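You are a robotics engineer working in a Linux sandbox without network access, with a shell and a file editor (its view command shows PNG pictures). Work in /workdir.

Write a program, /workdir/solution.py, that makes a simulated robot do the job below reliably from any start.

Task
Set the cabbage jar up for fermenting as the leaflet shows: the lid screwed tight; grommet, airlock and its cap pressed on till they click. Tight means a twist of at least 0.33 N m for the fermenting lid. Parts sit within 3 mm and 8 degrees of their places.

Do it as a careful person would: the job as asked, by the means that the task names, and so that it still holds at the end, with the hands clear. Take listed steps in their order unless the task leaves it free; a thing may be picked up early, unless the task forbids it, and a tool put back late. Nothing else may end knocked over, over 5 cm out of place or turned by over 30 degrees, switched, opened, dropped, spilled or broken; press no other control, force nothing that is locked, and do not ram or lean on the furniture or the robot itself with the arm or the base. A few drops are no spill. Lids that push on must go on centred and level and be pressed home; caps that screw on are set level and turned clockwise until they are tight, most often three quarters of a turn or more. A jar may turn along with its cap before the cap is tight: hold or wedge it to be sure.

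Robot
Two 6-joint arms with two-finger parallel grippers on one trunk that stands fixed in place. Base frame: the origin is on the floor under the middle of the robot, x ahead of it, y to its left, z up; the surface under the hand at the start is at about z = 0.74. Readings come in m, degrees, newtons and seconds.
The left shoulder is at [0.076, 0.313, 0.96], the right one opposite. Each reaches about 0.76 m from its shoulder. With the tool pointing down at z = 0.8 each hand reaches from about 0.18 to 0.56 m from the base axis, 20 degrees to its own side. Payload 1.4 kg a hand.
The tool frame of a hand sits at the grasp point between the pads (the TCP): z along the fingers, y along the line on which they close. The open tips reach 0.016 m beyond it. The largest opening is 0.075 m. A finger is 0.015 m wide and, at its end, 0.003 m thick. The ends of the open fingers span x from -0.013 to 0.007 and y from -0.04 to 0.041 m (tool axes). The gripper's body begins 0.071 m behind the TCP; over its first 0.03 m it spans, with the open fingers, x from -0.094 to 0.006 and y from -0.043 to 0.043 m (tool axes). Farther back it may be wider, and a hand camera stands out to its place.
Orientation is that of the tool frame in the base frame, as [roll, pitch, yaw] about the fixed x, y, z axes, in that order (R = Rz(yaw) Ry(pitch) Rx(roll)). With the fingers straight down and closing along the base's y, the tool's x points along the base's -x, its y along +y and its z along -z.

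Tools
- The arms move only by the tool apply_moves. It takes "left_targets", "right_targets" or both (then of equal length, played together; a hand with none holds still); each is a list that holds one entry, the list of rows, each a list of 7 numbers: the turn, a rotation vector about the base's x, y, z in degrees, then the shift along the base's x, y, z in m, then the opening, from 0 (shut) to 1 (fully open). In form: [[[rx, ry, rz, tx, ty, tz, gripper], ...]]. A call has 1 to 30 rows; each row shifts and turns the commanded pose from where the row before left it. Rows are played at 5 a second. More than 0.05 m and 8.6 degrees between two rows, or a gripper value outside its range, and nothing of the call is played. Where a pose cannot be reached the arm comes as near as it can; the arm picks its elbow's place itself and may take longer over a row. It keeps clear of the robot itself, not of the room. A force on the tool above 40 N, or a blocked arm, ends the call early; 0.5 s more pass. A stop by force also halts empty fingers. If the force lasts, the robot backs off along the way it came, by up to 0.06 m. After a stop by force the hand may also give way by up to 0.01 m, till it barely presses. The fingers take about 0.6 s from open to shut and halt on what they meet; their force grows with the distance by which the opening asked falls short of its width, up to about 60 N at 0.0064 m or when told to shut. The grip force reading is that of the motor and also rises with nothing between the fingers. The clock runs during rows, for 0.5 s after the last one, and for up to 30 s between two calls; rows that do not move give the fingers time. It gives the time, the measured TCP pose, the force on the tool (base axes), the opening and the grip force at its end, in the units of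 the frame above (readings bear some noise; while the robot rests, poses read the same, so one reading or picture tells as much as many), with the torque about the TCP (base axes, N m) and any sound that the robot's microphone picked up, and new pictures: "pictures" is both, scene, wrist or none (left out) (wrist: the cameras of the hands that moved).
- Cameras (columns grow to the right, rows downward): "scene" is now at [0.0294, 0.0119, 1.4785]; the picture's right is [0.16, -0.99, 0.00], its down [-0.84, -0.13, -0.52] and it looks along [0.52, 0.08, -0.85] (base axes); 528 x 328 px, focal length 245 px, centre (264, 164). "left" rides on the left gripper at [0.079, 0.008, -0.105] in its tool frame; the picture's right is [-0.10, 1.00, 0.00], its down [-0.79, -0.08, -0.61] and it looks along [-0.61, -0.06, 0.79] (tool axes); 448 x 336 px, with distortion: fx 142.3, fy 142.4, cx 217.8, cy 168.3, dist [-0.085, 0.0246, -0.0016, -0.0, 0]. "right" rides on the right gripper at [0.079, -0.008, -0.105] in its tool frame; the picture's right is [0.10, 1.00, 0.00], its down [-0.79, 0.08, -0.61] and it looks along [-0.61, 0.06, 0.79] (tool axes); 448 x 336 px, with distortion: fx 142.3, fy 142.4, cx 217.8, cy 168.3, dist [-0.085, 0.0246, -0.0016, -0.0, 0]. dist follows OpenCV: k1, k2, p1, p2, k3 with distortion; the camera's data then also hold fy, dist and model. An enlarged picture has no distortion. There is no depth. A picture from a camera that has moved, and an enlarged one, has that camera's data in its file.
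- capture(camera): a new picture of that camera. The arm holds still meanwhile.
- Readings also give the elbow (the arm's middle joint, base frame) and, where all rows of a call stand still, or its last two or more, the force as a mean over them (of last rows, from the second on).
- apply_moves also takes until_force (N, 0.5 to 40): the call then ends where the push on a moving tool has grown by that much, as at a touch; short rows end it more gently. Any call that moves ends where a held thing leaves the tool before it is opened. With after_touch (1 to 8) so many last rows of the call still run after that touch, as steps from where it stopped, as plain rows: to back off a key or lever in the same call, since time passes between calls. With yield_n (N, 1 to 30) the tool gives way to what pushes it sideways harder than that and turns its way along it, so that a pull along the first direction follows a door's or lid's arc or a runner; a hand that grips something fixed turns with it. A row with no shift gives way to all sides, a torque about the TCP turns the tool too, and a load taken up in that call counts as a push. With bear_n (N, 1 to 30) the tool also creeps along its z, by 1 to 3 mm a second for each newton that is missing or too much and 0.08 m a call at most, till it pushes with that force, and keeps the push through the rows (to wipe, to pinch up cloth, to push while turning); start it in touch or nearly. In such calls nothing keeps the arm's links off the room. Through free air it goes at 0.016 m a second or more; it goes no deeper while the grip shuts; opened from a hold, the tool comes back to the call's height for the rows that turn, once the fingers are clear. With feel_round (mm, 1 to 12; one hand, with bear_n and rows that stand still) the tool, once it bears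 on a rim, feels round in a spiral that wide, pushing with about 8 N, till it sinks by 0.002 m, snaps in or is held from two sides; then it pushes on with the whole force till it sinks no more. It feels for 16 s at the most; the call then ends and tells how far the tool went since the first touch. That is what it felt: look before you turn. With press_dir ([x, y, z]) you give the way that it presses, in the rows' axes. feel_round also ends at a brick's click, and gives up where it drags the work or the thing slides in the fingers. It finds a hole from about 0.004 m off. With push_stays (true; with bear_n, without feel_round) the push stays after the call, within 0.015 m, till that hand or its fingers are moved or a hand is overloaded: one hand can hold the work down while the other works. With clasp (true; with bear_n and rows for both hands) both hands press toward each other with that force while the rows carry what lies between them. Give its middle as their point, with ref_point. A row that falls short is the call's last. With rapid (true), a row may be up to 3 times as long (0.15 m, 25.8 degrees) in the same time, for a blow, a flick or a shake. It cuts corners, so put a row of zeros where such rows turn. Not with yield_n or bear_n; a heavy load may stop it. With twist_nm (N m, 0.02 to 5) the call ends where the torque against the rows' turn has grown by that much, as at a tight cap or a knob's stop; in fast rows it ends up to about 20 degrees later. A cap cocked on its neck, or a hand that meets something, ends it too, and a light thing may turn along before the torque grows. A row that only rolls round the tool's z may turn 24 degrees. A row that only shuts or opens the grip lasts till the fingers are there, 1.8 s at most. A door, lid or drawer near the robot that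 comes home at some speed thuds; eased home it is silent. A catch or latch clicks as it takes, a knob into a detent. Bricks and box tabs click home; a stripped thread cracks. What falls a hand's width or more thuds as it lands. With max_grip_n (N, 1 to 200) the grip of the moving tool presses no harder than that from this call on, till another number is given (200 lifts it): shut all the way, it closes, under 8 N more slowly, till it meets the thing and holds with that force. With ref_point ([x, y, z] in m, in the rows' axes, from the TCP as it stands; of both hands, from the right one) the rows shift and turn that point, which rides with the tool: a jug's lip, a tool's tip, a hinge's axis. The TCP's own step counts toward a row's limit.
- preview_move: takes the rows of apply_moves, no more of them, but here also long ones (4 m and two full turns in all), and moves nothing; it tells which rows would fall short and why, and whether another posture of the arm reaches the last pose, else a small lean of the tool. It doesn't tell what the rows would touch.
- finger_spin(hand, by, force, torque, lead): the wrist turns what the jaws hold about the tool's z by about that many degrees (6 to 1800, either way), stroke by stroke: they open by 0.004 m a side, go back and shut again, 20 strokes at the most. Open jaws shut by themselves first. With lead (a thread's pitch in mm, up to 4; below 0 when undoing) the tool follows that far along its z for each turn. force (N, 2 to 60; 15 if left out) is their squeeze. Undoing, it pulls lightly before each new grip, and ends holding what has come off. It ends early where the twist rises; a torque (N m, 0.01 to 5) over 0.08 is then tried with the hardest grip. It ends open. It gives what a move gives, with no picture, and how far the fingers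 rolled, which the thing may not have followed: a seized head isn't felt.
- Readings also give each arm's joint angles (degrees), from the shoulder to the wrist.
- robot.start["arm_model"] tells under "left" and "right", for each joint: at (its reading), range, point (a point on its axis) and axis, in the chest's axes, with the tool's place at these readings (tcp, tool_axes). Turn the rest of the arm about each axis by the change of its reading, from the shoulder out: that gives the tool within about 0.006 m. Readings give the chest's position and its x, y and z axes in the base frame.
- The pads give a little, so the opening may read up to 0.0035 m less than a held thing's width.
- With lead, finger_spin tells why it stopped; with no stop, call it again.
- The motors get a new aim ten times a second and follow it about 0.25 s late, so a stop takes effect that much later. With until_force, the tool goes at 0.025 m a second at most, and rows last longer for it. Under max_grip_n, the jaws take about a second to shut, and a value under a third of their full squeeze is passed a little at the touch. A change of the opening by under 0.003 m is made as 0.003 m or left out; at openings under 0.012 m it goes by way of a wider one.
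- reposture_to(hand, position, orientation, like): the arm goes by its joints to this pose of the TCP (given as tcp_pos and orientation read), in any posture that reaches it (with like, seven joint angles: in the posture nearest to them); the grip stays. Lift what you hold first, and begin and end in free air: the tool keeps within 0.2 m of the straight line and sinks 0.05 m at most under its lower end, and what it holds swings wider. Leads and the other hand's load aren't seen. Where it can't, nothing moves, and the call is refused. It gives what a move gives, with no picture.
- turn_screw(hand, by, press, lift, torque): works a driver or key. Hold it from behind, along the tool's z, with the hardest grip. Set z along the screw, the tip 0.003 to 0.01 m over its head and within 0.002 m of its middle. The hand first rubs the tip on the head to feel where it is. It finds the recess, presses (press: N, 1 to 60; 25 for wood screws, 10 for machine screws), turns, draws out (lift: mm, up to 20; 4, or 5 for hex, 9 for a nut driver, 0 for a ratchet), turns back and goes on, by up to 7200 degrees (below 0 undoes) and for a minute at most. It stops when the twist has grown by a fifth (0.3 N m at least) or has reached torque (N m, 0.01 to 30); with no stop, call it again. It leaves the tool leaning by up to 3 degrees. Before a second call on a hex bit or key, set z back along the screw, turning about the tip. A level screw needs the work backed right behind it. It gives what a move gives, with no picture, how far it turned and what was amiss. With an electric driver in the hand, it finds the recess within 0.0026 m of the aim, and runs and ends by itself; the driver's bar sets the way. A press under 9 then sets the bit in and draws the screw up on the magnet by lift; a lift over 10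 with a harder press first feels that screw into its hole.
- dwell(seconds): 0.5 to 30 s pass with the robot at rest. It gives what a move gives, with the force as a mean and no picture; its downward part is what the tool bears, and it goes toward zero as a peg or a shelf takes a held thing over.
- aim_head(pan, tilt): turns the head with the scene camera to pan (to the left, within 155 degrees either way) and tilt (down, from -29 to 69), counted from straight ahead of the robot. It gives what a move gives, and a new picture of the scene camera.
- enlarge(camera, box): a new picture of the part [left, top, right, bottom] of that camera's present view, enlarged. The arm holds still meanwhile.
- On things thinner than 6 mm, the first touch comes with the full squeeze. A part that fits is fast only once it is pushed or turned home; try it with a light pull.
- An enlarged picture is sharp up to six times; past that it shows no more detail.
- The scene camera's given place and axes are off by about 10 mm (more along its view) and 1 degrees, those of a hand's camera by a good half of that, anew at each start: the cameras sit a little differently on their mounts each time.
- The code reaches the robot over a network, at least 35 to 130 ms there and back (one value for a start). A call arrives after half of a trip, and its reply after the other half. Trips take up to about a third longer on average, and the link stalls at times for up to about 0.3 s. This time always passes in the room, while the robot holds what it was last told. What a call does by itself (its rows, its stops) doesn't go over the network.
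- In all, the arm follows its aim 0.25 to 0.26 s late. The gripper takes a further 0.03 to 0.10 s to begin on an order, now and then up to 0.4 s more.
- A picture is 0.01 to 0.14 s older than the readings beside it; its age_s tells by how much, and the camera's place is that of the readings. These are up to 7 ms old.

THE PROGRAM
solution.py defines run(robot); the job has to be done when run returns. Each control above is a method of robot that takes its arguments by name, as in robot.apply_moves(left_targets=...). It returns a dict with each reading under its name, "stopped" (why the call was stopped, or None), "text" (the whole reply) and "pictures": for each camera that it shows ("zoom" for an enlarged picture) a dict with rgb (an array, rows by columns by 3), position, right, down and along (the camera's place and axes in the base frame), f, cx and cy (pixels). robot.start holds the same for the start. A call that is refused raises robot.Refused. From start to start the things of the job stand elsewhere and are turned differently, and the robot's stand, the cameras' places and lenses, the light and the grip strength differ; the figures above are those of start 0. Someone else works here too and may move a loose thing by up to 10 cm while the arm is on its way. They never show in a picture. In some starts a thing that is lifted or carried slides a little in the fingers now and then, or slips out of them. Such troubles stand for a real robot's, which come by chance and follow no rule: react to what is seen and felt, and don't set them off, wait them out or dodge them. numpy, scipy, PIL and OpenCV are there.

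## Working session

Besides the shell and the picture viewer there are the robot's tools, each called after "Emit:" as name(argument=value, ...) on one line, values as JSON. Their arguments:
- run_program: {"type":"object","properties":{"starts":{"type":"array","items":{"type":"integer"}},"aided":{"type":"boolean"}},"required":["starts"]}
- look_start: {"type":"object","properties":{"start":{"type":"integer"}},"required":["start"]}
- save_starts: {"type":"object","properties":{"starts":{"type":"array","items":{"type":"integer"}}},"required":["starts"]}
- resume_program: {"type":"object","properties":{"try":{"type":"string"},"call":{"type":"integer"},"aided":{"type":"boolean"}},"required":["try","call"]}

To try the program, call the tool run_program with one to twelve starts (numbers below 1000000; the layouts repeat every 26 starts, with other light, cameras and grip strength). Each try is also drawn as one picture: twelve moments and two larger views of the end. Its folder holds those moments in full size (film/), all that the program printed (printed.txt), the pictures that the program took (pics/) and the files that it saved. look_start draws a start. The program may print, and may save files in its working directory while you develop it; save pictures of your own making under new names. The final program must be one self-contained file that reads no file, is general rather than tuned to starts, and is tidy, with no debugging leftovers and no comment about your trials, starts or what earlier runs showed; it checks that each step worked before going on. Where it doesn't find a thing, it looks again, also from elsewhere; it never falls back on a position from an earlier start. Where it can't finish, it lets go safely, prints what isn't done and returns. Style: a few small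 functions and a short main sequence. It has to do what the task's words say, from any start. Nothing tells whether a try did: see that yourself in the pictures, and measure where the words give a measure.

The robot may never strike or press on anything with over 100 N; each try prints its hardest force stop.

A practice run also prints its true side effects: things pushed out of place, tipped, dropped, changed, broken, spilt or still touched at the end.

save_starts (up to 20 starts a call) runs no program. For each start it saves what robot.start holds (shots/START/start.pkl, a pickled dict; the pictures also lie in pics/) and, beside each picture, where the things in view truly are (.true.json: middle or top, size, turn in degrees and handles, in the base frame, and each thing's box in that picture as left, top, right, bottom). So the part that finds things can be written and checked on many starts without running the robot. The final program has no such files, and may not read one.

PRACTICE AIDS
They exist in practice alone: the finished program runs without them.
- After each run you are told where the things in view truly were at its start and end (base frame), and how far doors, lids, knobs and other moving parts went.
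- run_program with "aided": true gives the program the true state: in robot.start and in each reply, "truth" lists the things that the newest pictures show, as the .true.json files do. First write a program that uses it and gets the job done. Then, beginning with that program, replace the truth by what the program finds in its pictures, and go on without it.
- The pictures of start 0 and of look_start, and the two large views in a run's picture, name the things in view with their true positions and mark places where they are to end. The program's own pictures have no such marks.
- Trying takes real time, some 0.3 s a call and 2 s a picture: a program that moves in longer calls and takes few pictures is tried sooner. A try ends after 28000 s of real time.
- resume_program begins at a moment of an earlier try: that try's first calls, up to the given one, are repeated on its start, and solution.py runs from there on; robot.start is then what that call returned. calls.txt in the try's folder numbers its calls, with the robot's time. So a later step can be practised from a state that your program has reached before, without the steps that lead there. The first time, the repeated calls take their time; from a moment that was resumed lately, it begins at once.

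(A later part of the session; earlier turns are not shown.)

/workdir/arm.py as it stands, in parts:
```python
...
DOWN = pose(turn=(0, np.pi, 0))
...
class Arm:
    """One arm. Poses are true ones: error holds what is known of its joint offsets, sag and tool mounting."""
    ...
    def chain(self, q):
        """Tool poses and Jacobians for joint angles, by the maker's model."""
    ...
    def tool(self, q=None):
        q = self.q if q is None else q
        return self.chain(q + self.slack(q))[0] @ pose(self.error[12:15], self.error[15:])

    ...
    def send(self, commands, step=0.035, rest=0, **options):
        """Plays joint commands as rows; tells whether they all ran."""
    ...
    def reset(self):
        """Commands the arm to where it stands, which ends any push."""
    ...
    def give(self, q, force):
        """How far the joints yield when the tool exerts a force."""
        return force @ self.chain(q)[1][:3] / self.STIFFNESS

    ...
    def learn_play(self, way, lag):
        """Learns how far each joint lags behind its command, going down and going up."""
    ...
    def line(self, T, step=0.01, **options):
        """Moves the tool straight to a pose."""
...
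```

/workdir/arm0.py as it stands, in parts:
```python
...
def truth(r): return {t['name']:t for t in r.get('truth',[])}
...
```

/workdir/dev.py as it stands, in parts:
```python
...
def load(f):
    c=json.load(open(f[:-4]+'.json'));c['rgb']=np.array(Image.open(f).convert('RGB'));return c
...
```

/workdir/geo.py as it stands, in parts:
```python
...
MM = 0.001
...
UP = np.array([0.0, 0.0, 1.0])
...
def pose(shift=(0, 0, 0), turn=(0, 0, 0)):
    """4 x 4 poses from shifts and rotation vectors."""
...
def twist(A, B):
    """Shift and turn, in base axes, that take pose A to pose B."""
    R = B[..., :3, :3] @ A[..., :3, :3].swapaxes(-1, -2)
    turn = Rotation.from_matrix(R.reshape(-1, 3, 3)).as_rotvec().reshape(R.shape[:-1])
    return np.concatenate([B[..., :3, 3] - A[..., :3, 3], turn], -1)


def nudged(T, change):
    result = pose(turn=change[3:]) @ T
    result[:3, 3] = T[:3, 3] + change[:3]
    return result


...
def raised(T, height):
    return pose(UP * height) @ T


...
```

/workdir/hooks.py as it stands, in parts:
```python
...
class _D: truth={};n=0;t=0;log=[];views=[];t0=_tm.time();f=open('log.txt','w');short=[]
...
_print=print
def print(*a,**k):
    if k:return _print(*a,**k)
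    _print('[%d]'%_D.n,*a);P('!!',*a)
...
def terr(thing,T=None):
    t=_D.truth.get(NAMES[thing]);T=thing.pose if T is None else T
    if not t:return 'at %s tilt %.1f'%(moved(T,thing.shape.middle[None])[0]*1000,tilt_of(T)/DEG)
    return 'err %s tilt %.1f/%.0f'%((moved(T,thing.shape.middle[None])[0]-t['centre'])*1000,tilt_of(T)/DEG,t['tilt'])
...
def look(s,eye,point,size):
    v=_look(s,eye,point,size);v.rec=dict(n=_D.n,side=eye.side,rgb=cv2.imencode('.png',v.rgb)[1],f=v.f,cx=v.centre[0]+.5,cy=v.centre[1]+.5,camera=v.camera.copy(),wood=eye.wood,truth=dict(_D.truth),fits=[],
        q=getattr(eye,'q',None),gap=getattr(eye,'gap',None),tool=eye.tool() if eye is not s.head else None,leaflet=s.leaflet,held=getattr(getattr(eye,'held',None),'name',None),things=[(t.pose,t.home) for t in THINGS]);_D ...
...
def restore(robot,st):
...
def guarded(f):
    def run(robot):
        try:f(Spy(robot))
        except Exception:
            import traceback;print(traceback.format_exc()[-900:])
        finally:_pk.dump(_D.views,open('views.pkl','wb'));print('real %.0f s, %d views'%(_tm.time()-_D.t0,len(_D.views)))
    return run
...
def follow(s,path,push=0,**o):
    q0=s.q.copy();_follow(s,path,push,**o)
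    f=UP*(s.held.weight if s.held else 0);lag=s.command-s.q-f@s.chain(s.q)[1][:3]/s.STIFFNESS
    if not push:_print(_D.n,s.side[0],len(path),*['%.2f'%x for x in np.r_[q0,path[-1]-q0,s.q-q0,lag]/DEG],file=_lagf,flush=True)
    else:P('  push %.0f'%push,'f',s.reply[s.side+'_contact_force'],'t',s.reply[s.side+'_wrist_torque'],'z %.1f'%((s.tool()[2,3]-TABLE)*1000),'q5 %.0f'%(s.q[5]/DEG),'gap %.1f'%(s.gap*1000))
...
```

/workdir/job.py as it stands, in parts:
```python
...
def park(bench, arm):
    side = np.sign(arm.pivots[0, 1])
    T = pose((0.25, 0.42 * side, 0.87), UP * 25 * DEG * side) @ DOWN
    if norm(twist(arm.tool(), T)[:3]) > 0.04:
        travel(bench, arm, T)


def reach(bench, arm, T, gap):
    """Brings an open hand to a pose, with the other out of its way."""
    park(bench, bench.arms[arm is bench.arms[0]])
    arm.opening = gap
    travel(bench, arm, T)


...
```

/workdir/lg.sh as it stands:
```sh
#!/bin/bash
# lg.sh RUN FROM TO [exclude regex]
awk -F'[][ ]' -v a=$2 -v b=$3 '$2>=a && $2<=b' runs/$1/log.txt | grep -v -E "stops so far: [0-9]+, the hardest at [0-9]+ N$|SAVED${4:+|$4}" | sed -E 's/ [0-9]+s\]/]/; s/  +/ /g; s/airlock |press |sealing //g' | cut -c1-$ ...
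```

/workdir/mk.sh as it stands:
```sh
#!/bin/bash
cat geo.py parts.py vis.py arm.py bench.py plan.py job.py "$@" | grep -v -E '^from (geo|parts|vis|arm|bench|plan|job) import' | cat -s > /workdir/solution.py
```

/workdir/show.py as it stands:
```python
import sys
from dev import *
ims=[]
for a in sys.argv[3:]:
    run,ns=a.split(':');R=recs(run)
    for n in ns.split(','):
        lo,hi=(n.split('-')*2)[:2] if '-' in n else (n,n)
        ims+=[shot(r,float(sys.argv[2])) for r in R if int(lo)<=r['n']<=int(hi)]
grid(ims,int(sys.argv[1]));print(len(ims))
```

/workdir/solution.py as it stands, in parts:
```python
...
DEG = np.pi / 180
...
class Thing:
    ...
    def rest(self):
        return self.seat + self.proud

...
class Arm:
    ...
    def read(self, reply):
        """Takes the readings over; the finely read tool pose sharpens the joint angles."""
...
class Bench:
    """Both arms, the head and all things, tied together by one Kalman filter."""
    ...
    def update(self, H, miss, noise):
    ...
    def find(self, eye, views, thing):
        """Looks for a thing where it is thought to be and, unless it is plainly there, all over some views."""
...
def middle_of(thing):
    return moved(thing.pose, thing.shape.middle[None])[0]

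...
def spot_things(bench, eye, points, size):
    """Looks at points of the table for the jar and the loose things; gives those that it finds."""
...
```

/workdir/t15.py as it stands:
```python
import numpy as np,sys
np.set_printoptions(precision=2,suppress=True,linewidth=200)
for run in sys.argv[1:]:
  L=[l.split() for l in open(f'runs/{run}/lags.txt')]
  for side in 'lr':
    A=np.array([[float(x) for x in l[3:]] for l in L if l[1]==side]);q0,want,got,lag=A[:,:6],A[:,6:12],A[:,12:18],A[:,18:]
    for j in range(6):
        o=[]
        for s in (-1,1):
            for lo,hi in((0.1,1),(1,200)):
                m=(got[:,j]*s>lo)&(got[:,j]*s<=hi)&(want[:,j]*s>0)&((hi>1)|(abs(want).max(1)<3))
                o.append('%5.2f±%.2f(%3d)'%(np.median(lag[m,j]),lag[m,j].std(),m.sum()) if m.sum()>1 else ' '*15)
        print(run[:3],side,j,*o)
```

```bash
cd /workdir && cat > t18.py <<'E'
import sys,os
os.makedirs('/tmp/w',exist_ok=True);run=sys.argv[1];R0=os.getcwd()
import pickle
R=pickle.load(open(f'runs/{run}/views.pkl','rb'));st=pickle.load(open(f'runs/{run}/state_jar.pkl','rb'))
os.system('./mk.sh hooks.py');src=open('solution.py').read();os.chdir('/tmp/w');exec(src)
class Rob:
    start={};Refused=KeyError
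    def enlarge(s,camera,box):
        r=s.q.pop(0);_D.truth.update(r['truth']);_D.n=r['n'];return dict(pictures=dict(zoom=dict(rgb=cv2.imdecode(r['rgb'],1),f=r['f'],cx=r['cx'],cy=r['cy'])))
rob=Rob();b=restore(rob,st)
a0=Bench.absorb
def absorb(s,eye,view,thing,found):
    a0(s,eye,view,thing,found);_print(_D.n,eye.side,thing.name[-6:],terr(thing),'head',b.head.error[:3]*1000,b.head.error[3:]/DEG,'rest',found.rest[:3]*1000,found.rest[3:]/DEG)
Bench.absorb=absorb
pts=[(x, y) for x in (0.5, 0.28) for y in (0.33, 0.06, -0.21)]
def scene(lo,hi):
    rob.q=[r for r in R if lo<=r['n']<=hi and r['side']=='scene'];spot_things(b,b.head,pts,0.33)
def hand(n,thing):
    r=[r for r in R if r['n']==n][0];rob.q=[r];arm=b.arms[r['side']=='right'];arm.q=r['q'];arm.gap=r['gap'];b.find(arm,[b.look(arm,middle_of(thing),0.1)],thing)
exec(sys.argv[2])
E
python t18.py 029_start3 'scene(15,20);hand(22,JAR);hand(24,JAR);hand(26,JAR);b.stand_jar(pose(WORK_SPOT),0.005);scene(42,47)'
```

```text
20 scene jar err [-10.7  20.4   0.0] tilt 0.0/0 head [ 0.3  0.1 -3.3] [-0.1  0.3  0.0] rest [-0.4 -0.0  0.7] [ 0.0 -0.1 -0.0]
20 scene s disc err [-8.7 23.1  0.8] tilt 2.7/0 head [ 0.3  0.1 -3.0] [-0.0  0.3  0.0] rest [ 0.3  0.2 -0.8] [-0.0  0.7  0.0]
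20 scene weight err [-12.7  19.3   2.0] tilt 2.6/0 head [ 0.5  0.4 -3.4] [-0.2  0.4  0.0] rest [-2.6 -1.2  3.4] [-0.6  0.5  0.0]
20 scene g ring err [-10.3  21.3  -0.8] tilt 0.8/0 head [ 0.5  0.5 -3.4] [-0.2  0.4  0.0] rest [-0.5 -0.3  0.8] [-0.1  0.1  0.0]
20 scene lid err [-8.1 23.4 -0.7] tilt 6.3/8 head [ 0.3  0.1 -3.5] [-0.1  0.3  0.0] rest [ 1.3  0.8 -1.6] [ 0.1 -0.1  0.0]
20 scene rommet err [-26.9  27.7  12.9] tilt 76.2/65 head [ 0.5 -0.0 -3.6] [-0.1  0.3  0.0] rest [-6.0  2.0  8.0] [-0.8 -0.0  0.0]
20 scene k body err [-17.7  20.9   1.6] tilt 85.8/90 head [ 0.5 -0.0 -3.6] [-0.1  0.3  0.0] rest [-0.3  0.1  0.4] [ 0.3 -0.0  0.3]
20 scene  float err [ -3.3  17.7 -20.7] tilt 1.4/0 head [ 0.3  0.1 -3.5] [-0.1  0.3  0.0] rest [  6.5  -2.8 -12.5] [0.5 0.9 0.0]
20 scene ck cap err [-12.0  20.6  -0.5] tilt 15.5/16 head [ 0.6  0.5 -2.1] [-0.2  0.4  0.0] rest [ 1.9 -0.5 -4.0] [-0.8 -0.2 -0.2]
22 left jar err [24.6 22.2  0.0] tilt 0.0/0 head [-13.7  -7.4   4.0] [-0.4  1.2 -0.6] rest [-0.0  0.0  0.0] [-0.0 -0.0  0.0]
24 left jar err [15.6 18.4 -0.0] tilt 0.0/0 head [-17.1  -7.0   5.3] [-0.4  1.3 -0.5] rest [-0.0 -0.0  0.0] [-0.0 -0.0 -0.0]
26 left jar err [12.8 20.0 -0.0] tilt 0.0/0 head [-18.5  -6.7   5.9] [-0.4  1.4 -0.5] rest [ 0.1 -0.0  0.0] [-0.0 -0.0 -0.0]
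47 scene jar err [-37.6   9.7   0.0] tilt 0.0/0 head [-22.1  -7.7  -0.4] [-0.2  0.9 -0.5] rest [-0.0 -0.0  0.1] [-0.0 -0.0 -0.0]
47 scene s disc err [-38.2  10.1   0.8] tilt 3.3/0 head [-22.1  -8.0  -0.0] [-0.1  0.9 -0.5] rest [ 1.4  0.7 -2.9] [ 0.0 -0.2 -0.0]
47 scene weight err [-40.9   7.1   1.8] tilt 2.5/0 head [-21.9  -7.8  -0.1] [-0.1  1.0 -0.5] rest [-1.3 -0.6  1.9] [-0.1  0.1  0.0]
47 scene g ring err [-37.6  10.0  -0.7] tilt 1.3/0 head [-21.9  -7.8  -0.1] [-0.1  1.0 -0.5] rest [-0.5 -0.4  0.9] [0.0 0.2 0.0]
47 scene lid err [-36.7   9.2   1.9] tilt 6.6/8 head [-23.0  -9.6  -0.4] [ 0.2  0.9 -0.6] rest [ 2.9  1.7 -3.7] [ 0.2 -0.3  0.0]
47 scene rommet err [-53.7  13.6   1.3] tilt 77.0/65 head [-22.5 -10.2  -0.4] [ 0.3  0.9 -0.7] rest [-3.0  1.1  4.2] [-0.3 -0.0 -0.1]
47 scene k body err [-51.7   8.3   4.5] tilt 86.7/90 head [-24.1  -9.2  -0.6] [ 0.1  0.8 -0.6] rest [ 3.3 -0.5 -4.1] [ 0.2 -0.0 -0.0]
47 scene  float err [-33.7   6.1 -23.6] tilt 2.0/0 head [-24.1  -9.2  -0.7] [ 0.1  0.7 -0.6] rest [ 0.5 -0.2 -1.1] [0.0 0.1 0.0]
47 scene ck cap err [-42.3  10.7  -0.4] tilt 15.3/16 head [-24.1  -8.8  -0.1] [ 0.0  0.8 -0.6] rest [ 3.8 -0.7 -8.7] [0.4 1.0 0.1]
```

```bash
cd /workdir && python t18.py 029_start3 '
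Bench.absorb=a0
scene(15,20)
Bench.absorb=absorb
u0=Bench.update
def update(s,H,miss,noise):
    j=s.slot[JAR];h=s.slot[s.head]
    _print("miss",miss[:3]*1000,miss[3:]/DEG,"noise",np.sqrt(np.diag(noise))[:3]*1000,np.sqrt(np.diag(noise))[3:]/DEG,"jar sd",np.sqrt(np.diag(s.doubt)[j])[:3]*1000,"chi2 %.1f"%(miss@solve(H@s.doubt@H.T+noise,miss)))
    _print("cov jar x/head",s.doubt[j,h][0]*1e6);p=JAR.pose.copy();u0(s,H,miss,noise);_print("jar step",twist(p,JAR.pose)*1000, "arm",b.arms[0].error[:12]/DEG)
Bench.update=update
hand(22,JAR)'; python show.py 3 0.9 029_start3:22-26
```

```text
miss [-48.1 -52.0   7.5] [-3.7  0.1  0.0] noise [3.7 3.6 1.4] [  2.1  11.7 171.5] jar sd [11.8 12.7  0.3] chi2 14.1
cov jar x/head [ 76.0   3.6 -30.7 -12.7 -74.8  -4.3]
jar step [-24.8 -17.2   0.0   0.0  -0.1   0.0] arm [-1.7  0.7  0.0 -1.6  4.0 -1.7  0.0 -0.6 -0.0  0.0  0.0  0.0]
22 left jar err [24.6 22.2  0.0] tilt 0.0/0 head [-13.7  -7.4   4.0] [-0.4  1.2 -0.6] rest [-0.0  0.0  0.0] [-0.0 -0.0  0.0]
3
```

```bash
cd /workdir && ./lg.sh 029_start2 55 420 'see |push 28|unconverged|^.[0-9]+ [0-9]+s. sight' | head -75
```

```text
[65] route disc left tilt 16 q [ 18.7 32.6 106.3 21.7 90.7 -1.1] spare None 0.6s
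[73] grasp left disc gap 8.5
[100] push 0 f [-0.8, -0.6, 4.9] t [0.04, -0.02, 0.06] z 144.5 q5 -11 gap 8.5
[101] let go disc [ -0.4 0.3 100.7] TRUE rel [-2.0 0.0] foot 100 tilt 0
[108] seated disc 1.8 [ -1.6 -0.8 100.4] tilt 0.9 TRUE rel [-2.0 0.0] foot 100 tilt 0
[120] route weight left tilt 16 q [16.6 49.0 77.7 34.0 94.9 9.3] spare None 0.8s
[132] grasp left weight gap 25.3
[164] push 0 f [-1.3, 0.7, 4.2] t [0.02, 0.11, 0.0] z 144.4 q5 6 gap 25.3
[165] let go weight [ -0.3 -0.3 104.3] TRUE rel [0.0 0.0] foot 105 tilt 1
[172] seated weight 0.6 [ -0.4 0.5 104.2] tilt 0.5 TRUE rel [-1.0 0.0] foot 104 tilt 0
[184] route ring left tilt 8 q [ 2.6 37.0 103.4 28.1 91.4 -1.7] spare None 0.7s
[192] grasp left ring gap 7.3
[214] >> apply_moves stopped in row 5 (left hand): it sank and bears again, or is held from two sides; the commanded pose is now the measured one
[216] push 0 f [-2.4, 1.8, -0.2] t [-0.04, -0.02, 0.0] z 151.7 q5 6 gap 7.3
[216] let go ring [ 0.5 -0.9 136.4] TRUE rel [0.0 1.0] foot 137 tilt 1
[223] seated ring 1.1 [ -0.3 -1.0 137.0] tilt 0.8 TRUE rel [0.0 1.0] foot 137 tilt 0
[235] route lid left tilt 8 q [ 2.5 54.6 67.3 46.3 90.0 -10.6] spare None 0.4s
[247] grasp left lid gap 40.5
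[268] push 0 f [0.4, -0.4, 3.8] t [-0.03, 0.08, -0.01] z 171.4 q5 1 gap 40.0
[268] let go lid [ 0.2 -0.8 136.0] TRUE rel [0.0 0.0] foot 135 tilt 2
[275] seated lid 1.0 [ 0.9 0.4 135.3] tilt 0.6 TRUE rel [0.0 0.0] foot 135 tilt 0
[281] grasp left lid gap 40.8
[283] push 12 f [1.5, -1.7, 8.3] t [0.11, 0.18, -0.02] z 173.4 q5 92 gap 40.5
[284] push 12 f [-1.5, 0.7, 9.4] t [-0.1, 0.06, 0.07] z 172.3 q5 36 gap 40.5
[285] push 12 f [-2.0, -0.2, 8.9] t [-0.21, -0.01, 0.08] z 171.5 q5 -17 gap 40.5
[286] push 12 f [0.1, 0.1, 9.0] t [-0.3, -0.21, 0.11] z 170.7 q5 -70 gap 40.5
[287] push 12 f [0.6, -0.8, 10.0] t [-0.16, -0.2, 0.12] z 169.9 q5 -93 gap 40.5
[287] let go lid [ -1.6 -3.3 131.3] TRUE rel [0.0 0.0] foot 131 tilt 0
[302] grasp left lid gap 40.3
[304] push 12 f [0.9, -1.5, 6.8] t [0.01, 0.03, 0.02] z 169.1 q5 91 gap 40.0
[305] push 12 f [-0.6, 0.6, 8.5] t [-0.35, 0.39, 0.1] z 168.2 q5 35 gap 40.0
[306] push 12 f [2.2, -3.1, 15.4] t [-0.05, -0.09, 0.09] z 166.9 q5 -18 gap 40.0
[307] >> apply_moves stopped in row 12 (left hand): the torque grew by the amount asked; the commanded pose is now the measured one
[308] let go lid [ 2.7 1.5 128.2] TRUE rel [0.0 0.0] foot 128 tilt 0
[318] grasp left lid gap 40.0
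[321] let go lid [ -1.4 1.5 126.6] TRUE rel [0.0 0.0] foot 128 tilt 0
[336] route grommet right tilt 8 q [ 22.1 33.4 111.1 28.1 92.3 17.3] spare None 0.6s
[343] grasp right grommet gap 25.3
[364] push 0 f [-0.7, -1.3, 6.8] t [-0.03, -0.04, -0.03] z 185.4 q5 6 gap 26.5
[364] let go grommet [-3.0 -5.0 29.6] TRUE rel [-2.0 -1.0] foot 160 tilt 25
[384] seated grommet inf [ 0.7 2.2 33.9] tilt 21.9 TRUE rel [-2.0 -1.0] foot 160 tilt 25
[384] route grommet right tilt 8 q [ 55.0 0.7 117.7 30.8 92.3 14.4] spare None 0.6s
[394] >> apply_moves heard: thud, thud
[394] grasp right grommet gap 0.0
[394] !! grommet: the fingers missed the grommet
```

```bash
cd /workdir && ./lg.sh 029_start2 318 396 | head -50; python show.py 5 0.56 029_start2:337-392
```

```text
[318] grasp left lid gap 40.0
[320] push 28 f [0.4, -3.8, 20.0] t [0.39, -0.07, 0.01] z 164.8 q5 20 gap 40.0
[321] push 28 f [-2.2, -0.9, 19.0] t [0.23, -0.3, 0.69] z 165.6 q5 18 gap 40.0
[321] let go lid [ -1.4 1.5 126.6] TRUE rel [0.0 0.0] foot 128 tilt 0
[336] see right grommet q 0.89 step 12.2 err [-12.6 -3.6 1.3] tilt 1.6/0
[336] route grommet right tilt 8 q [ 22.1 33.4 111.1 28.1 92.3 17.3] spare None 0.6s
[338] see right grommet q 0.93 step 0.8 err [-12.1 -3.8 0.6] tilt 1.6/0
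[340] see right grommet q 0.90 step 0.8 err [-12.6 -3.6 0.6] tilt 2.5/0
[343] grasp right grommet gap 25.3
[345] sight grommet q 0.78 0.82 moved [-3.2 0.1 2.4] 0.2 deg tilt 2.4
[347] see right lid q 0.67 step 2.2 err [-9.9 -4.4 -0.1] tilt 0.0/0
[347] sight grommet q 0.79 0.78 0.67 moved [ 0.2 0.1 -0.3] 0.7 deg tilt 0.4 off [-2.5 2.7 63.3] TRUE rel [-4.0 3.0] foot 192 tilt 2
[351] see right lid q 0.69 step 0.9 err [-9.1 -4.6 -0.1] tilt 0.0/0
[351] sight grommet q 0.78 0.79 0.69 moved [ 1.1 -0.1 -1.6] 0.4 deg tilt 0.4 off [-2.1 -1.5 48.8] TRUE rel [-3.0 0.0] foot 176 tilt 2
[356] see right lid q 0.65 step 0.5 err [-8.7 -4.4 -0.1] tilt 0.0/0
[356] sight grommet q 0.80 0.81 0.65 moved [ 0.4 -0.3 -0.5] 0.5 deg tilt 0.8 off [-0.9 -0.4 39.0] TRUE rel [-1.0 2.0] foot 165 tilt 1
[362] settle unconverged [1.3 1.3 0.8] [0.2 0.1 0.1]
[364] push 0 f [-0.7, -1.3, 6.8] t [-0.03, -0.04, -0.03] z 185.4 q5 6 gap 26.5
[364] let go grommet [-3.0 -5.0 29.6] TRUE rel [-2.0 -1.0] foot 160 tilt 25
[380] see scene grommet q 0.58 step 0.0 err [ 53.4 467.1 -135.6] tilt 88.6/25
[384] see left grommet q 0.72 step 6.8 err [-10.1 -4.8 1.1] tilt 21.8/25
[384] see left lid q 0.78 step 0.9 err [-9.0 -4.6 -0.1] tilt 0.0/0
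[384] seated grommet inf [ 0.7 2.2 33.9] tilt 21.9 TRUE rel [-2.0 -1.0] foot 160 tilt 25
[384] route grommet right tilt 8 q [ 55.0 0.7 117.7 30.8 92.3 14.4] spare None 0.6s
[387] see right grommet q 0.95 step 1.4 err [-8.3 -4.8 0.2] tilt 23.3/25
[389] see right grommet q 0.97 step 0.2 err [-8.4 -4.6 0.1] tilt 23.7/25
[394] >> apply_moves heard: thud, thud
[394] grasp right grommet gap 0.0
[394] !! grommet: the fingers missed the grommet
17
```

View /workdir/pics/a.png

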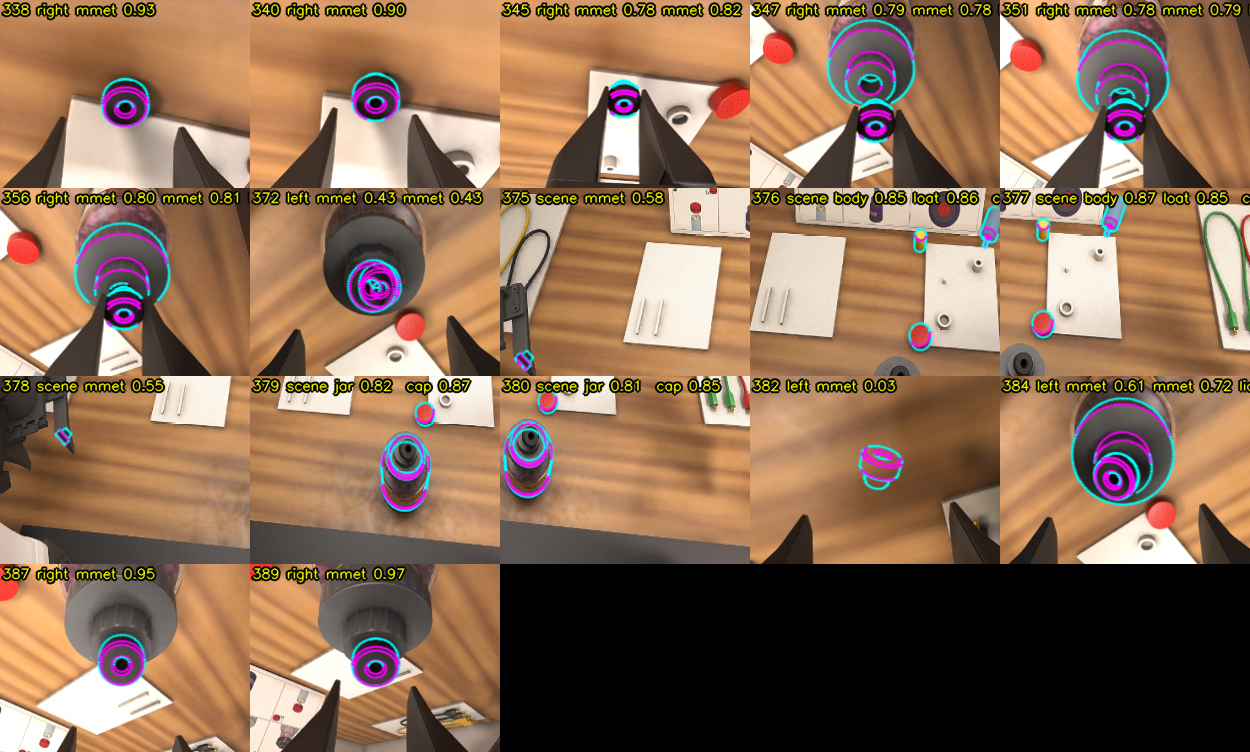

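```bash
cd /workdir && cat > lagv.py <<'E'
import sys
run,a,b=sys.argv[1],int(sys.argv[2]),int(sys.argv[3])
for l in open(f'runs/{run}/lags.txt'):
    w=l.split();n=int(w[0])
    if a<=n<=b:
        v=[float(x) for x in w[3:]];f=lambda s:' '.join('%5.2f'%x for x in s)
        print(n,w[1],'want',f(v[6:12]),'| got',f(v[12:18]),'| lag',f(v[18:24]))
E
python lagv.py 029_start2 346 366;  grep -E '^36[0-9] ' runs/029_start2/lags.txt | head -1 | cut -c1-60; python t15.py 029_start2 | tail -14
```

```text
346 r want 34.40 -8.45 -24.19 30.61 -0.34 -14.29 | got 34.41 -7.88 -24.25 30.13 -0.59 -13.87 | lag -0.32 -0.61  0.29 -0.23 -0.93 -1.77
348 r want -0.69  0.28  3.27 -3.27 -0.33 -0.65 | got -0.33  0.07  3.32 -3.85 -0.01 -0.91 | lag -1.00 -0.28  1.96 -2.95 -1.31 -1.43
349 r want -0.12  0.16  0.00  0.54  0.10  0.29 | got -0.40 -0.01  0.02  1.12  0.27  0.35 | lag -0.65 -0.16  1.94 -0.74  0.38 -0.02
350 r want  0.00  0.17  0.00 -0.60 -0.65  0.00 | got  0.03  0.20  0.02 -0.38 -0.48  0.01 | lag -0.67 -0.23  1.92 -3.47 -1.47 -0.03
352 r want -0.37  0.57  1.38 -2.10 -0.47 -0.32 | got -0.37  0.95  0.10 -1.77 -0.40 -0.39 | lag -0.70 -0.57  3.25 -3.76 -1.51 -1.43
353 r want  0.00  0.22  0.42  0.50  0.00  0.00 | got  0.05  0.28  0.71  0.14 -0.08 -0.11 | lag -0.75 -0.56  2.70 -0.42 -1.42 -1.32
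354 r want  0.00 -0.21  0.00  0.00  0.00 -0.17 | got -0.04 -0.12 -0.04  0.51 -0.01 -0.02 | lag -0.70 -3.17  2.74 -1.00 -1.41 -1.60
355 r want  0.00 -0.08  0.00 -0.41  0.00  0.12 | got  0.02 -0.05  0.04 -0.41 -0.01  0.30 | lag -0.72 -3.18  2.70 -3.57 -1.40 -0.21
357 r want -0.15  0.00  0.00 -0.20 -0.19 -0.24 | got -0.02 -0.07  0.36 -0.57 -0.16 -0.36 | lag -0.87 -3.10  2.34 -3.20 -1.53 -1.51
358 r want -0.10 -0.18 -0.07  0.11  0.00  0.00 | got -0.04 -0.11 -0.08  0.41 -0.01 -0.12 | lag -0.90 -3.24  0.57 -0.68 -1.52 -1.38
359 r want -0.13  0.00  0.00 -0.30 -0.11  0.15 | got -0.02 -0.08 -0.09 -0.13 -0.14  0.19 | lag -1.00 -3.15  0.66 -3.53 -1.50 -0.18
360 r want -0.13  0.00  0.09 -0.16  0.00  0.00 | got -0.10 -0.23  0.37 -0.59 -0.10  0.09 | lag -1.01 -2.93  2.48 -3.07 -1.40 -0.27
361 r want -0.09  0.00  0.00  0.17  0.00  0.00 | got -0.02 -0.00  0.44  0.15 -0.00 -0.00 | lag -1.07 -2.92  2.04 -0.53 -1.40 -0.26
362 r want  0.00 -0.13 -0.20 -0.23  0.00  0.00 | got -0.06 -0.21  0.08 -0.14 -0.04  0.12 | lag -1.00 -3.14  0.20 -3.24 -1.37 -0.38
363 r want -0.15  0.65  1.64 -2.35 -0.21 -0.13 | got -0.13  0.16  1.71 -1.11 -0.20 -0.21 | lag -1.08 -0.12  2.38 -4.46 -1.54 -1.45
360 r 1 54.44 21.21 88.11 62.47 89.20 6.30 -0.13 0.00 0.09 -
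029 l 0 -0.10±0.14(  6) -0.30±6.70( 43)  0.33±0.17(  3)  0.26±3.66( 47)
029 l 1 -1.83±0.19( 17) -1.60±4.49( 50)  1.27±0.27( 20)  1.23±4.30( 66)
029 l 2 -1.28±0.39( 11) -1.21±9.83( 73)  1.02±0.37( 13)  1.02±5.77( 66)
029 l 3 -1.56±0.26( 25) -1.63±5.02( 80)  1.39±0.34( 30)  1.58±3.25( 59)
029 l 4 -0.81±0.17( 22) -0.74±0.45(  8)  0.73±0.21( 21)  0.99±1.62( 13)
029 l 5 -0.95±0.19( 26) -1.15±5.26( 58)  1.07±0.18( 17)  1.21±7.43( 37)
029 r 0 -0.70±0.19(  3) -0.19±0.31( 11)                  0.00±1.84( 13)
029 r 1 -3.16±0.11(  4) -1.78±17.89( 28) -0.40±0.20(  4)  1.30±4.94( 13)
029 r 2                 -0.74±8.75( 17)  2.59±0.11(  2)  1.39±27.33( 30)
029 r 3 -3.36±0.19(  6) -1.87±9.52( 35) -0.47±1.09(  6)  1.11±6.28( 17)
029 r 4 -1.50±0.25(  6) -0.87±1.64(  6)  0.43±0.05(  2)  1.70±2.45(  6)
029 r 5 -1.45±0.03(  3) -1.14±1.14( 20) -0.02±0.17(  5)  1.56±17.95( 22)
```

```bash
cd /workdir && cat > exp/settle.py <<'E'
def follow2(self, path, push=0, **options):
    start, last, way, commands = self.q, self.q.copy(), np.zeros(6), []
    force, (low, high) = UP * ((self.held.weight if self.held else 0) - push), self.play
    mid=(low+high)/2
    idle = mid+F[0]*(np.clip(self.command - self.q - self.give(self.q, force), low, high)-mid)
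    for q in path:
        going = abs(q - last) > (0.06 + 0.03 * push) * DEG
        way[going], last[going] = np.sign(q - last)[going], q[going]
        commands.append(q + np.choose(way.astype(int) + 1, [low, idle, high]) + self.give(q, force))
    if F[1]:commands=list(np.linspace(self.command,commands[0],F[1]+1)[1:])+commands[1:]
    self.send(commands, **options)
    self.learn_play(way * (abs(self.q - start) > 0.25 * DEG), self.command - self.q - self.give(self.q, force))
F=[1,0]
from itertools import combinations
def settle2(self,T,few):
    w=np.array([1,1,0.3,0.03,0.03,0.015]);errs=[]
    for k in range(9):
        miss=twist(self.tool(),T);errs.append(norm(miss[:2]))
        if norm((w*miss)[:3])<0.6*MM or k==8:break
        J=w[:,None]*self.chain(self.q)[1];opts=[]
        for n in (1,2,3,4):
            for c in combinations(range(6),n):
                c=list(c);s=np.zeros(6);s[c]=np.linalg.lstsq(J[:,c],w*miss,rcond=None)[0]
                noise=(norm(J[:,c],axis=0)*np.array([.15,.25,.3,.25,.2,.2])[c]*DEG)**2
                opts.append((norm(J@s-w*miss)**2+few*noise.sum()+(norm(s)*0.01)**2,s))
        self.follow([self.q+min(opts,key=lambda o:o[0])[1]])
    return errs
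def exp(robot):
    b=Bench(robot);Arm.follow=follow2;rng=np.random.default_rng(1)
    for arm in b.arms:
        side=np.sign(arm.pivots[0,1]);T0=pose((0.26,-0.01*side,0.93),UP*-55*DEG*side)@pose(turn=(0,-8*DEG,0))@DOWN
        reach(b,arm,T0,0.03)
        for f,slow,few in((1,0,0.02),(1,0,1),(0.5,0,1),(0,0,1),(0,3,1)):
            F[:]=f,slow;n=[];E=[];D=[]
            for i in range(9):
                T=nudged(T0,np.r_[rng.normal(size=3)*2*MM,0,0,0]);arm.line(raised(T,8*MM));arm.line(T);e=settle2(arm,T,few);n.append(len(e)-1);E+=e[1:]
                if i%3==0:
                    q=arm.q.copy();e1=np.eye(6)[1];J=arm.chain(q)[1];step=e1*-8*MM/J[2,1];arm.follow([q+step*k/3 for k in(1,2,3)])
                    d=arm.q-q;d[1]=0;D.append('%.1f/%.1f'%(norm((J@d)[:2])*1000,(J@(arm.q-q))[2]*1000))
            print(arm.side,f,slow,few,'iters',n,'rms %.2f'%(np.sqrt(np.mean(np.square(E)))*1000),'descent',*D)
        F[:]=1,0;park(b,arm)
run=guarded(exp)
E
./mk.sh hooks.py exp/settle.py; python -c "import solution"; rm -f log.txt lags.txt
```

```text
(no output)
```

Emit:
run_program(starts=[2], aided=true)

```text
start 2: the program ran to its end; ended at 574 s after 586 calls; force stops 0; side effects: none; picture: runs/030_start2/film.png
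truly, at the start (base frame, m): cabbage jar middle [0.511, 0.063, 0.811], turned -17.0 degrees; press disc middle [0.447, 0.175, 0.768], turned -90.0 degrees; stoneware weight middle [0.534, 0.172, 0.764], turned 123.0 degrees; sealing ring middle [0.447, 0.26, 0.76], turned -90.0 degrees; airlock float middle [0.603, -0.031, 0.758], turned -31.0 degrees; fermenting lid middle [0.541, 0.287, 0.766], turned -1.0 degrees; rubber grommet middle [0.386, -0.162, 0.751], turned -112.0 degrees; airlock body middle [0.641, -0.186, 0.757], turned -110.0 degrees; airlock cap middle [0.41, -0.039, 0.753], turned 147.0 degrees; black hose plug middle [0.438, 0.533, 0.756], turned -37.0 degrees; black hose plug middle [0.438, 0.571, 0.756], turned 36.0 degrees; yellow hose plug middle [0.438, 0.609, 0.756], turned -13.0 degrees; yellow hose plug middle [0.438, 0.647, 0.756], turned 13.0 degrees; airlock board middle [0.502, -0.12, 0.753], turned -90.0 degrees; black hose middle [0.542, 0.552, 0.753]; short hose board middle [0.552, 0.59, 0.744], turned -90.0 degrees
truly, at the end (base frame, m): cabbage jar middle [0.511, 0.063, 0.811], turned -17.0 degrees; press disc middle [0.447, 0.175, 0.768], turned -90.0 degrees; stoneware weight middle [0.534, 0.172, 0.764], turned 123.0 degrees; sealing ring middle [0.447, 0.26, 0.76], turned -90.0 degrees; airlock float middle [0.603, -0.031, 0.758], turned -31.0 degrees; fermenting lid middle [0.541, 0.287, 0.766], turned -1.0 degrees; rubber grommet middle [0.386, -0.162, 0.751], turned -112.0 degrees; airlock body middle [0.641, -0.186, 0.757], turned -110.0 degrees; airlock cap middle [0.41, -0.039, 0.753], turned 147.0 degrees; green hose plug middle [0.438, -0.413, 0.756], turned 10.0 degrees; green hose plug middle [0.438,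 -0.451, 0.756], turned -15.0 degrees; red hose plug middle [0.438, -0.491, 0.756], turned 5.0 degrees; black hose plug middle [0.438, 0.533, 0.756], turned -37.0 degrees; red hose plug middle [0.438, -0.529, 0.756], turned -19.0 degrees; yellow hose plug middle [0.438, 0.647, 0.756], turned 13.0 degrees; jar weight board middle [0.502, 0.22, 0.748], turned -90.0 degrees
[56] left 1 0 0.02 iters [7, 5, 3, 3, 8, 1, 5, 0, 0] rms 1.14 descent 0.2/-7.4 1.1/-7.1 1.3/-5.2
[118] left 1 0 1 iters [2, 8, 2, 1, 5, 8, 1, 8, 6] rms 1.38 descent 1.1/-8.5 0.2/-9.3 0.6/-7.7
[168] left 0.5 0 1 iters [2, 2, 7, 3, 8, 2, 2, 3, 0] rms 1.20 descent 0.5/-8.2 0.4/-9.8 0.6/-9.0
[230] left 0 0 1 iters [2, 8, 8, 2, 8, 1, 3, 1, 8] rms 1.25 descent 0.3/-9.4 1.1/-4.7 0.7/-7.9
[281] left 0 3 1 iters [2, 0, 4, 2, 8, 3, 3, 5, 3] rms 1.06 descent 0.6/-7.2 0.5/-8.0 0.3/-5.2
[347] right 1 0 0.02 iters [0, 0, 8, 3, 8, 7, 2, 8, 7] rms 1.61 descent 1.8/-9.0 1.6/-6.7 2.6/-6.4
[410] right 1 0 1 iters [4, 7, 8, 0, 8, 8, 6, 0, 1] rms 1.55 descent 1.7/-7.1 0.9/-10.5 2.4/-6.9
[458] right 0.5 0 1 iters [5, 0, 2, 8, 1, 8, 2, 1, 0] rms 1.36 descent 1.0/-10.6 0.6/-6.6 0.6/-6.4
[519] right 0 0 1 iters [8, 3, 0, 5, 2, 5, 6, 8, 3] rms 1.28 descent 0.8/-8.0 0.8/-10.3 0.4/-7.9
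[585] right 0 3 1 iters [2, 8, 8, 7, 1, 8, 8, 2, 1] rms 1.17 descent 0.2/-7.8 1.0/-8.0 0.2/-7.0
[586] real 374 s, 0 views
```

```bash
cd /workdir && python lagv.py 030_start2 462 492 | cut -c1-140; echo; python lagv.py 030_start2 524 548 | cut -c1-140
```

```text
(no output)
```

```bash
cd /workdir && ls -la runs/030_start2 | head; wc -l runs/030_start2/lags.txt; head -3 runs/030_start2/calls.txt
```

```text
total 1372
drwxr-xr-x  4 agent agent    4096 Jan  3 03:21 .
drwxr-xr-x 47 agent agent    4096 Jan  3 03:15 ..
-rw-r--r--  1 agent agent   13847 Jan  1  1970 calls.txt
drwxr-xr-x  2 agent agent    4096 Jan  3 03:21 film
-rw-r--r--  1 agent agent 1278281 Jan  1  1970 film.png
-rw-r--r--  1 agent agent       0 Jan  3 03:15 lags.txt
-rw-r--r--  1 agent agent    1080 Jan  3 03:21 log.txt
drwxr-xr-x  2 agent agent    4096 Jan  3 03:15 pics
-rw-r--r--  1 agent agent     993 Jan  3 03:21 printed.txt
0 runs/030_start2/lags.txt
1 1.1 s aim_head
2 4.8 s apply_moves
3 10.8 s apply_moves
```

```bash
cd /workdir && cat > exp/ramp.py <<'E'
def exp(robot):
    b=Bench(robot);arm=b.arms[1];out={}
    side=-1;T0=pose((0.26,-0.01*side,0.93),UP*-55*DEG*side)@pose(turn=(0,-8*DEG,0))@DOWN
    reach(b,arm,T0,0.03);arm.reset()
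    for j in (0,1,2,3,4):
        c0=arm.command.copy();q0=arm.q.copy();A=Arm.PLAY[j]/DEG;rows=[]
        up=list(np.arange(A-0.5,A+1.6,0.1));dn=list(np.arange(1.6-A+0.5,-A-0.3,-0.1))
        for c in up+[1.5]*2+dn+[0,0]:
            arm.send([c0+np.eye(6)[j]*c*DEG]);rows.append(np.r_[c,(arm.q-q0)/DEG])
        rows=np.array(rows);out[j]=rows
        _print(j,'c-q up',' '.join('%.2f'%x for x in (rows[:,0]-rows[:,1+j])[:len(up)]))
        _print(j,'dq',' '.join('%d'%round(x*100) for x in np.diff(np.r_[0,rows[:,1+j]])),'others',np.round(rows[-1,1:]*100))
        arm.reset()
    park(b,arm)
run=guarded(exp)
E
./mk.sh hooks.py exp/ramp.py; python -c "import solution"; rm -f log.txt lags.txt
```

```text
(no output)
```

Emit:
run_program(starts=[2])

```text
start 2: the program ran to its end; ended at 215 s after 259 calls; force stops 0; side effects: none; picture: runs/031_start2/film.png
truly, at the start (base frame, m): cabbage jar middle [0.511, 0.063, 0.811], turned -17.0 degrees; press disc middle [0.447, 0.175, 0.768], turned -90.0 degrees; stoneware weight middle [0.534, 0.172, 0.764], turned 123.0 degrees; sealing ring middle [0.447, 0.26, 0.76], turned -90.0 degrees; airlock float middle [0.603, -0.031, 0.758], turned -31.0 degrees; fermenting lid middle [0.541, 0.287, 0.766], turned -1.0 degrees; rubber grommet middle [0.386, -0.162, 0.751], turned -112.0 degrees; airlock body middle [0.641, -0.186, 0.757], turned -110.0 degrees; airlock cap middle [0.41, -0.039, 0.753], turned 147.0 degrees; black hose plug middle [0.438, 0.533, 0.756], turned -37.0 degrees; black hose plug middle [0.438, 0.571, 0.756], turned 36.0 degrees; yellow hose plug middle [0.438, 0.609, 0.756], turned -13.0 degrees; yellow hose plug middle [0.438, 0.647, 0.756], turned 13.0 degrees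; airlock board middle [0.502, -0.12, 0.753], turned -90.0 degrees; black hose middle [0.542, 0.552, 0.753]; short hose board middle [0.552, 0.59, 0.744], turned -90.0 degrees
truly, at the end (base frame, m): cabbage jar middle [0.511, 0.063, 0.811], turned -17.0 degrees; press disc middle [0.447, 0.175, 0.768], turned -90.0 degrees; stoneware weight middle [0.534, 0.172, 0.764], turned 123.0 degrees; sealing ring middle [0.447, 0.26, 0.76], turned -90.0 degrees; airlock float middle [0.603, -0.031, 0.758], turned -31.0 degrees; fermenting lid middle [0.541, 0.287, 0.766], turned -1.0 degrees; rubber grommet middle [0.386, -0.162, 0.751], turned -112.0 degrees; airlock body middle [0.641, -0.186, 0.757], turned -110.0 degrees; airlock cap middle [0.41, -0.039, 0.753], turned 147.0 degrees; green hose plug middle [0.438, -0.413, 0.756], turned 10.0 degrees; green hose plug middle [0.438, -0.451, 0.756], turned -15.0 degrees; red hose plug middle [0.438, -0.491, 0.756], turned 5.0 degrees; black hose plug middle [0.438, 0.533, 0.756], turned -37.0 degrees; red hose plug middle [0.438, -0.529, 0.756], turned -19.0 degrees; yellow hose plug middle [0.438, 0.647, 0.756], turned 13.0 degrees; jar weight board middle [0.502, 0.22, 0.748], turned -90.0 degrees
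0 c-q up -0.06 0.04 0.05 0.15 0.21 0.27 0.37 0.47 0.33 0.43 0.51 0.35 0.45 0.40 0.48 0.44 0.39 0.48 0.34 0.43 0.53
0 dq -9 0 9 0 4 4 0 0 24 0 2 26 0 14 3 14 15 2 24 1 0 -4 0 4 -2 -1 0 0 -5 -12 -6 0 -6 -1 1 -3 -1 -1 -14 -10 -18 -12 -5 0 -28 1 -1 12 2 others [23.0 -2.0  1.0 -3.0  5.0 12.0]
1 c-q up 0.79 0.89 1.01 1.11 1.21 1.29 1.37 1.39 1.50 1.60 1.69 1.30 1.40 1.50 1.59 1.70 1.51 1.56 1.66 1.66 1.76
1 dq 6 0 -2 1 0 2 1 8 -1 0 1 49 0 0 1 0 28 5 0 11 0 -8 0 -3 -1 1 2 0 0 0 -1 -1 0 -3 2 0 0 0 -3 0 0 -3 -41 0 0 0 0 -37 0 0 others [-3.0 12.0 -0.0 -1.0  1.0 -2.0]
2 c-q up 0.59 0.68 0.78 0.82 0.92 0.77 0.87 0.71 0.59 0.61 0.46 0.56 0.47 0.57 0.66 0.76 0.86 0.59 0.20 0.29 0.25
2 dq 1 0 0 7 0 25 0 25 22 8 25 0 20 0 1 0 0 37 49 1 14 -1 -8 -28 0 -25 -12 0 0 -2 -27 0 -31 0 -1 1 -10 -58 -17 0 -18 -1 -24 -2 -8 0 -40 0 0 0 others [ -5.0   4.0 -77.0   1.0 -10.0  -3.0]
3 c-q up 0.67 0.77 0.87 0.96 1.04 1.14 0.96 0.97 1.07 1.17 1.25 1.06 1.14 1.24 1.34 1.43 1.53 1.54 1.66 1.43 1.43
3 dq 3 0 0 0 2 1 28 9 0 0 2 29 2 0 1 0 0 9 -2 33 10 -1 0 1 -1 -1 1 0 0 0 -21 -1 0 1 0 -24 -20 0 -3 0 1 -11 -15 -6 0 -11 -9 0 2 1 others [ 1.0 -2.0 -0.0  6.0  2.0  0.0]
4 c-q up 0.55 0.66 0.77 0.87 0.91 0.81 0.91 1.01 1.10 1.10 1.10 0.92 0.82 0.92 1.00 1.09 1.00 1.05 1.15 1.05 1.10
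4 dq 10 -1 0 0 5 20 0 0 1 10 10 28 20 0 2 0 20 5 -1 20 5 -10 0 -10 -10 0 0 0 0 0 -16 -5 0 0 2 -22 -5 -24 0 -20 1 -21 -9 0 -20 0 0 -20 20 0 others [  8.0   2.0   2.0  -1.0 -17.0  -1.0]
[259] real 134 s, 0 views
```

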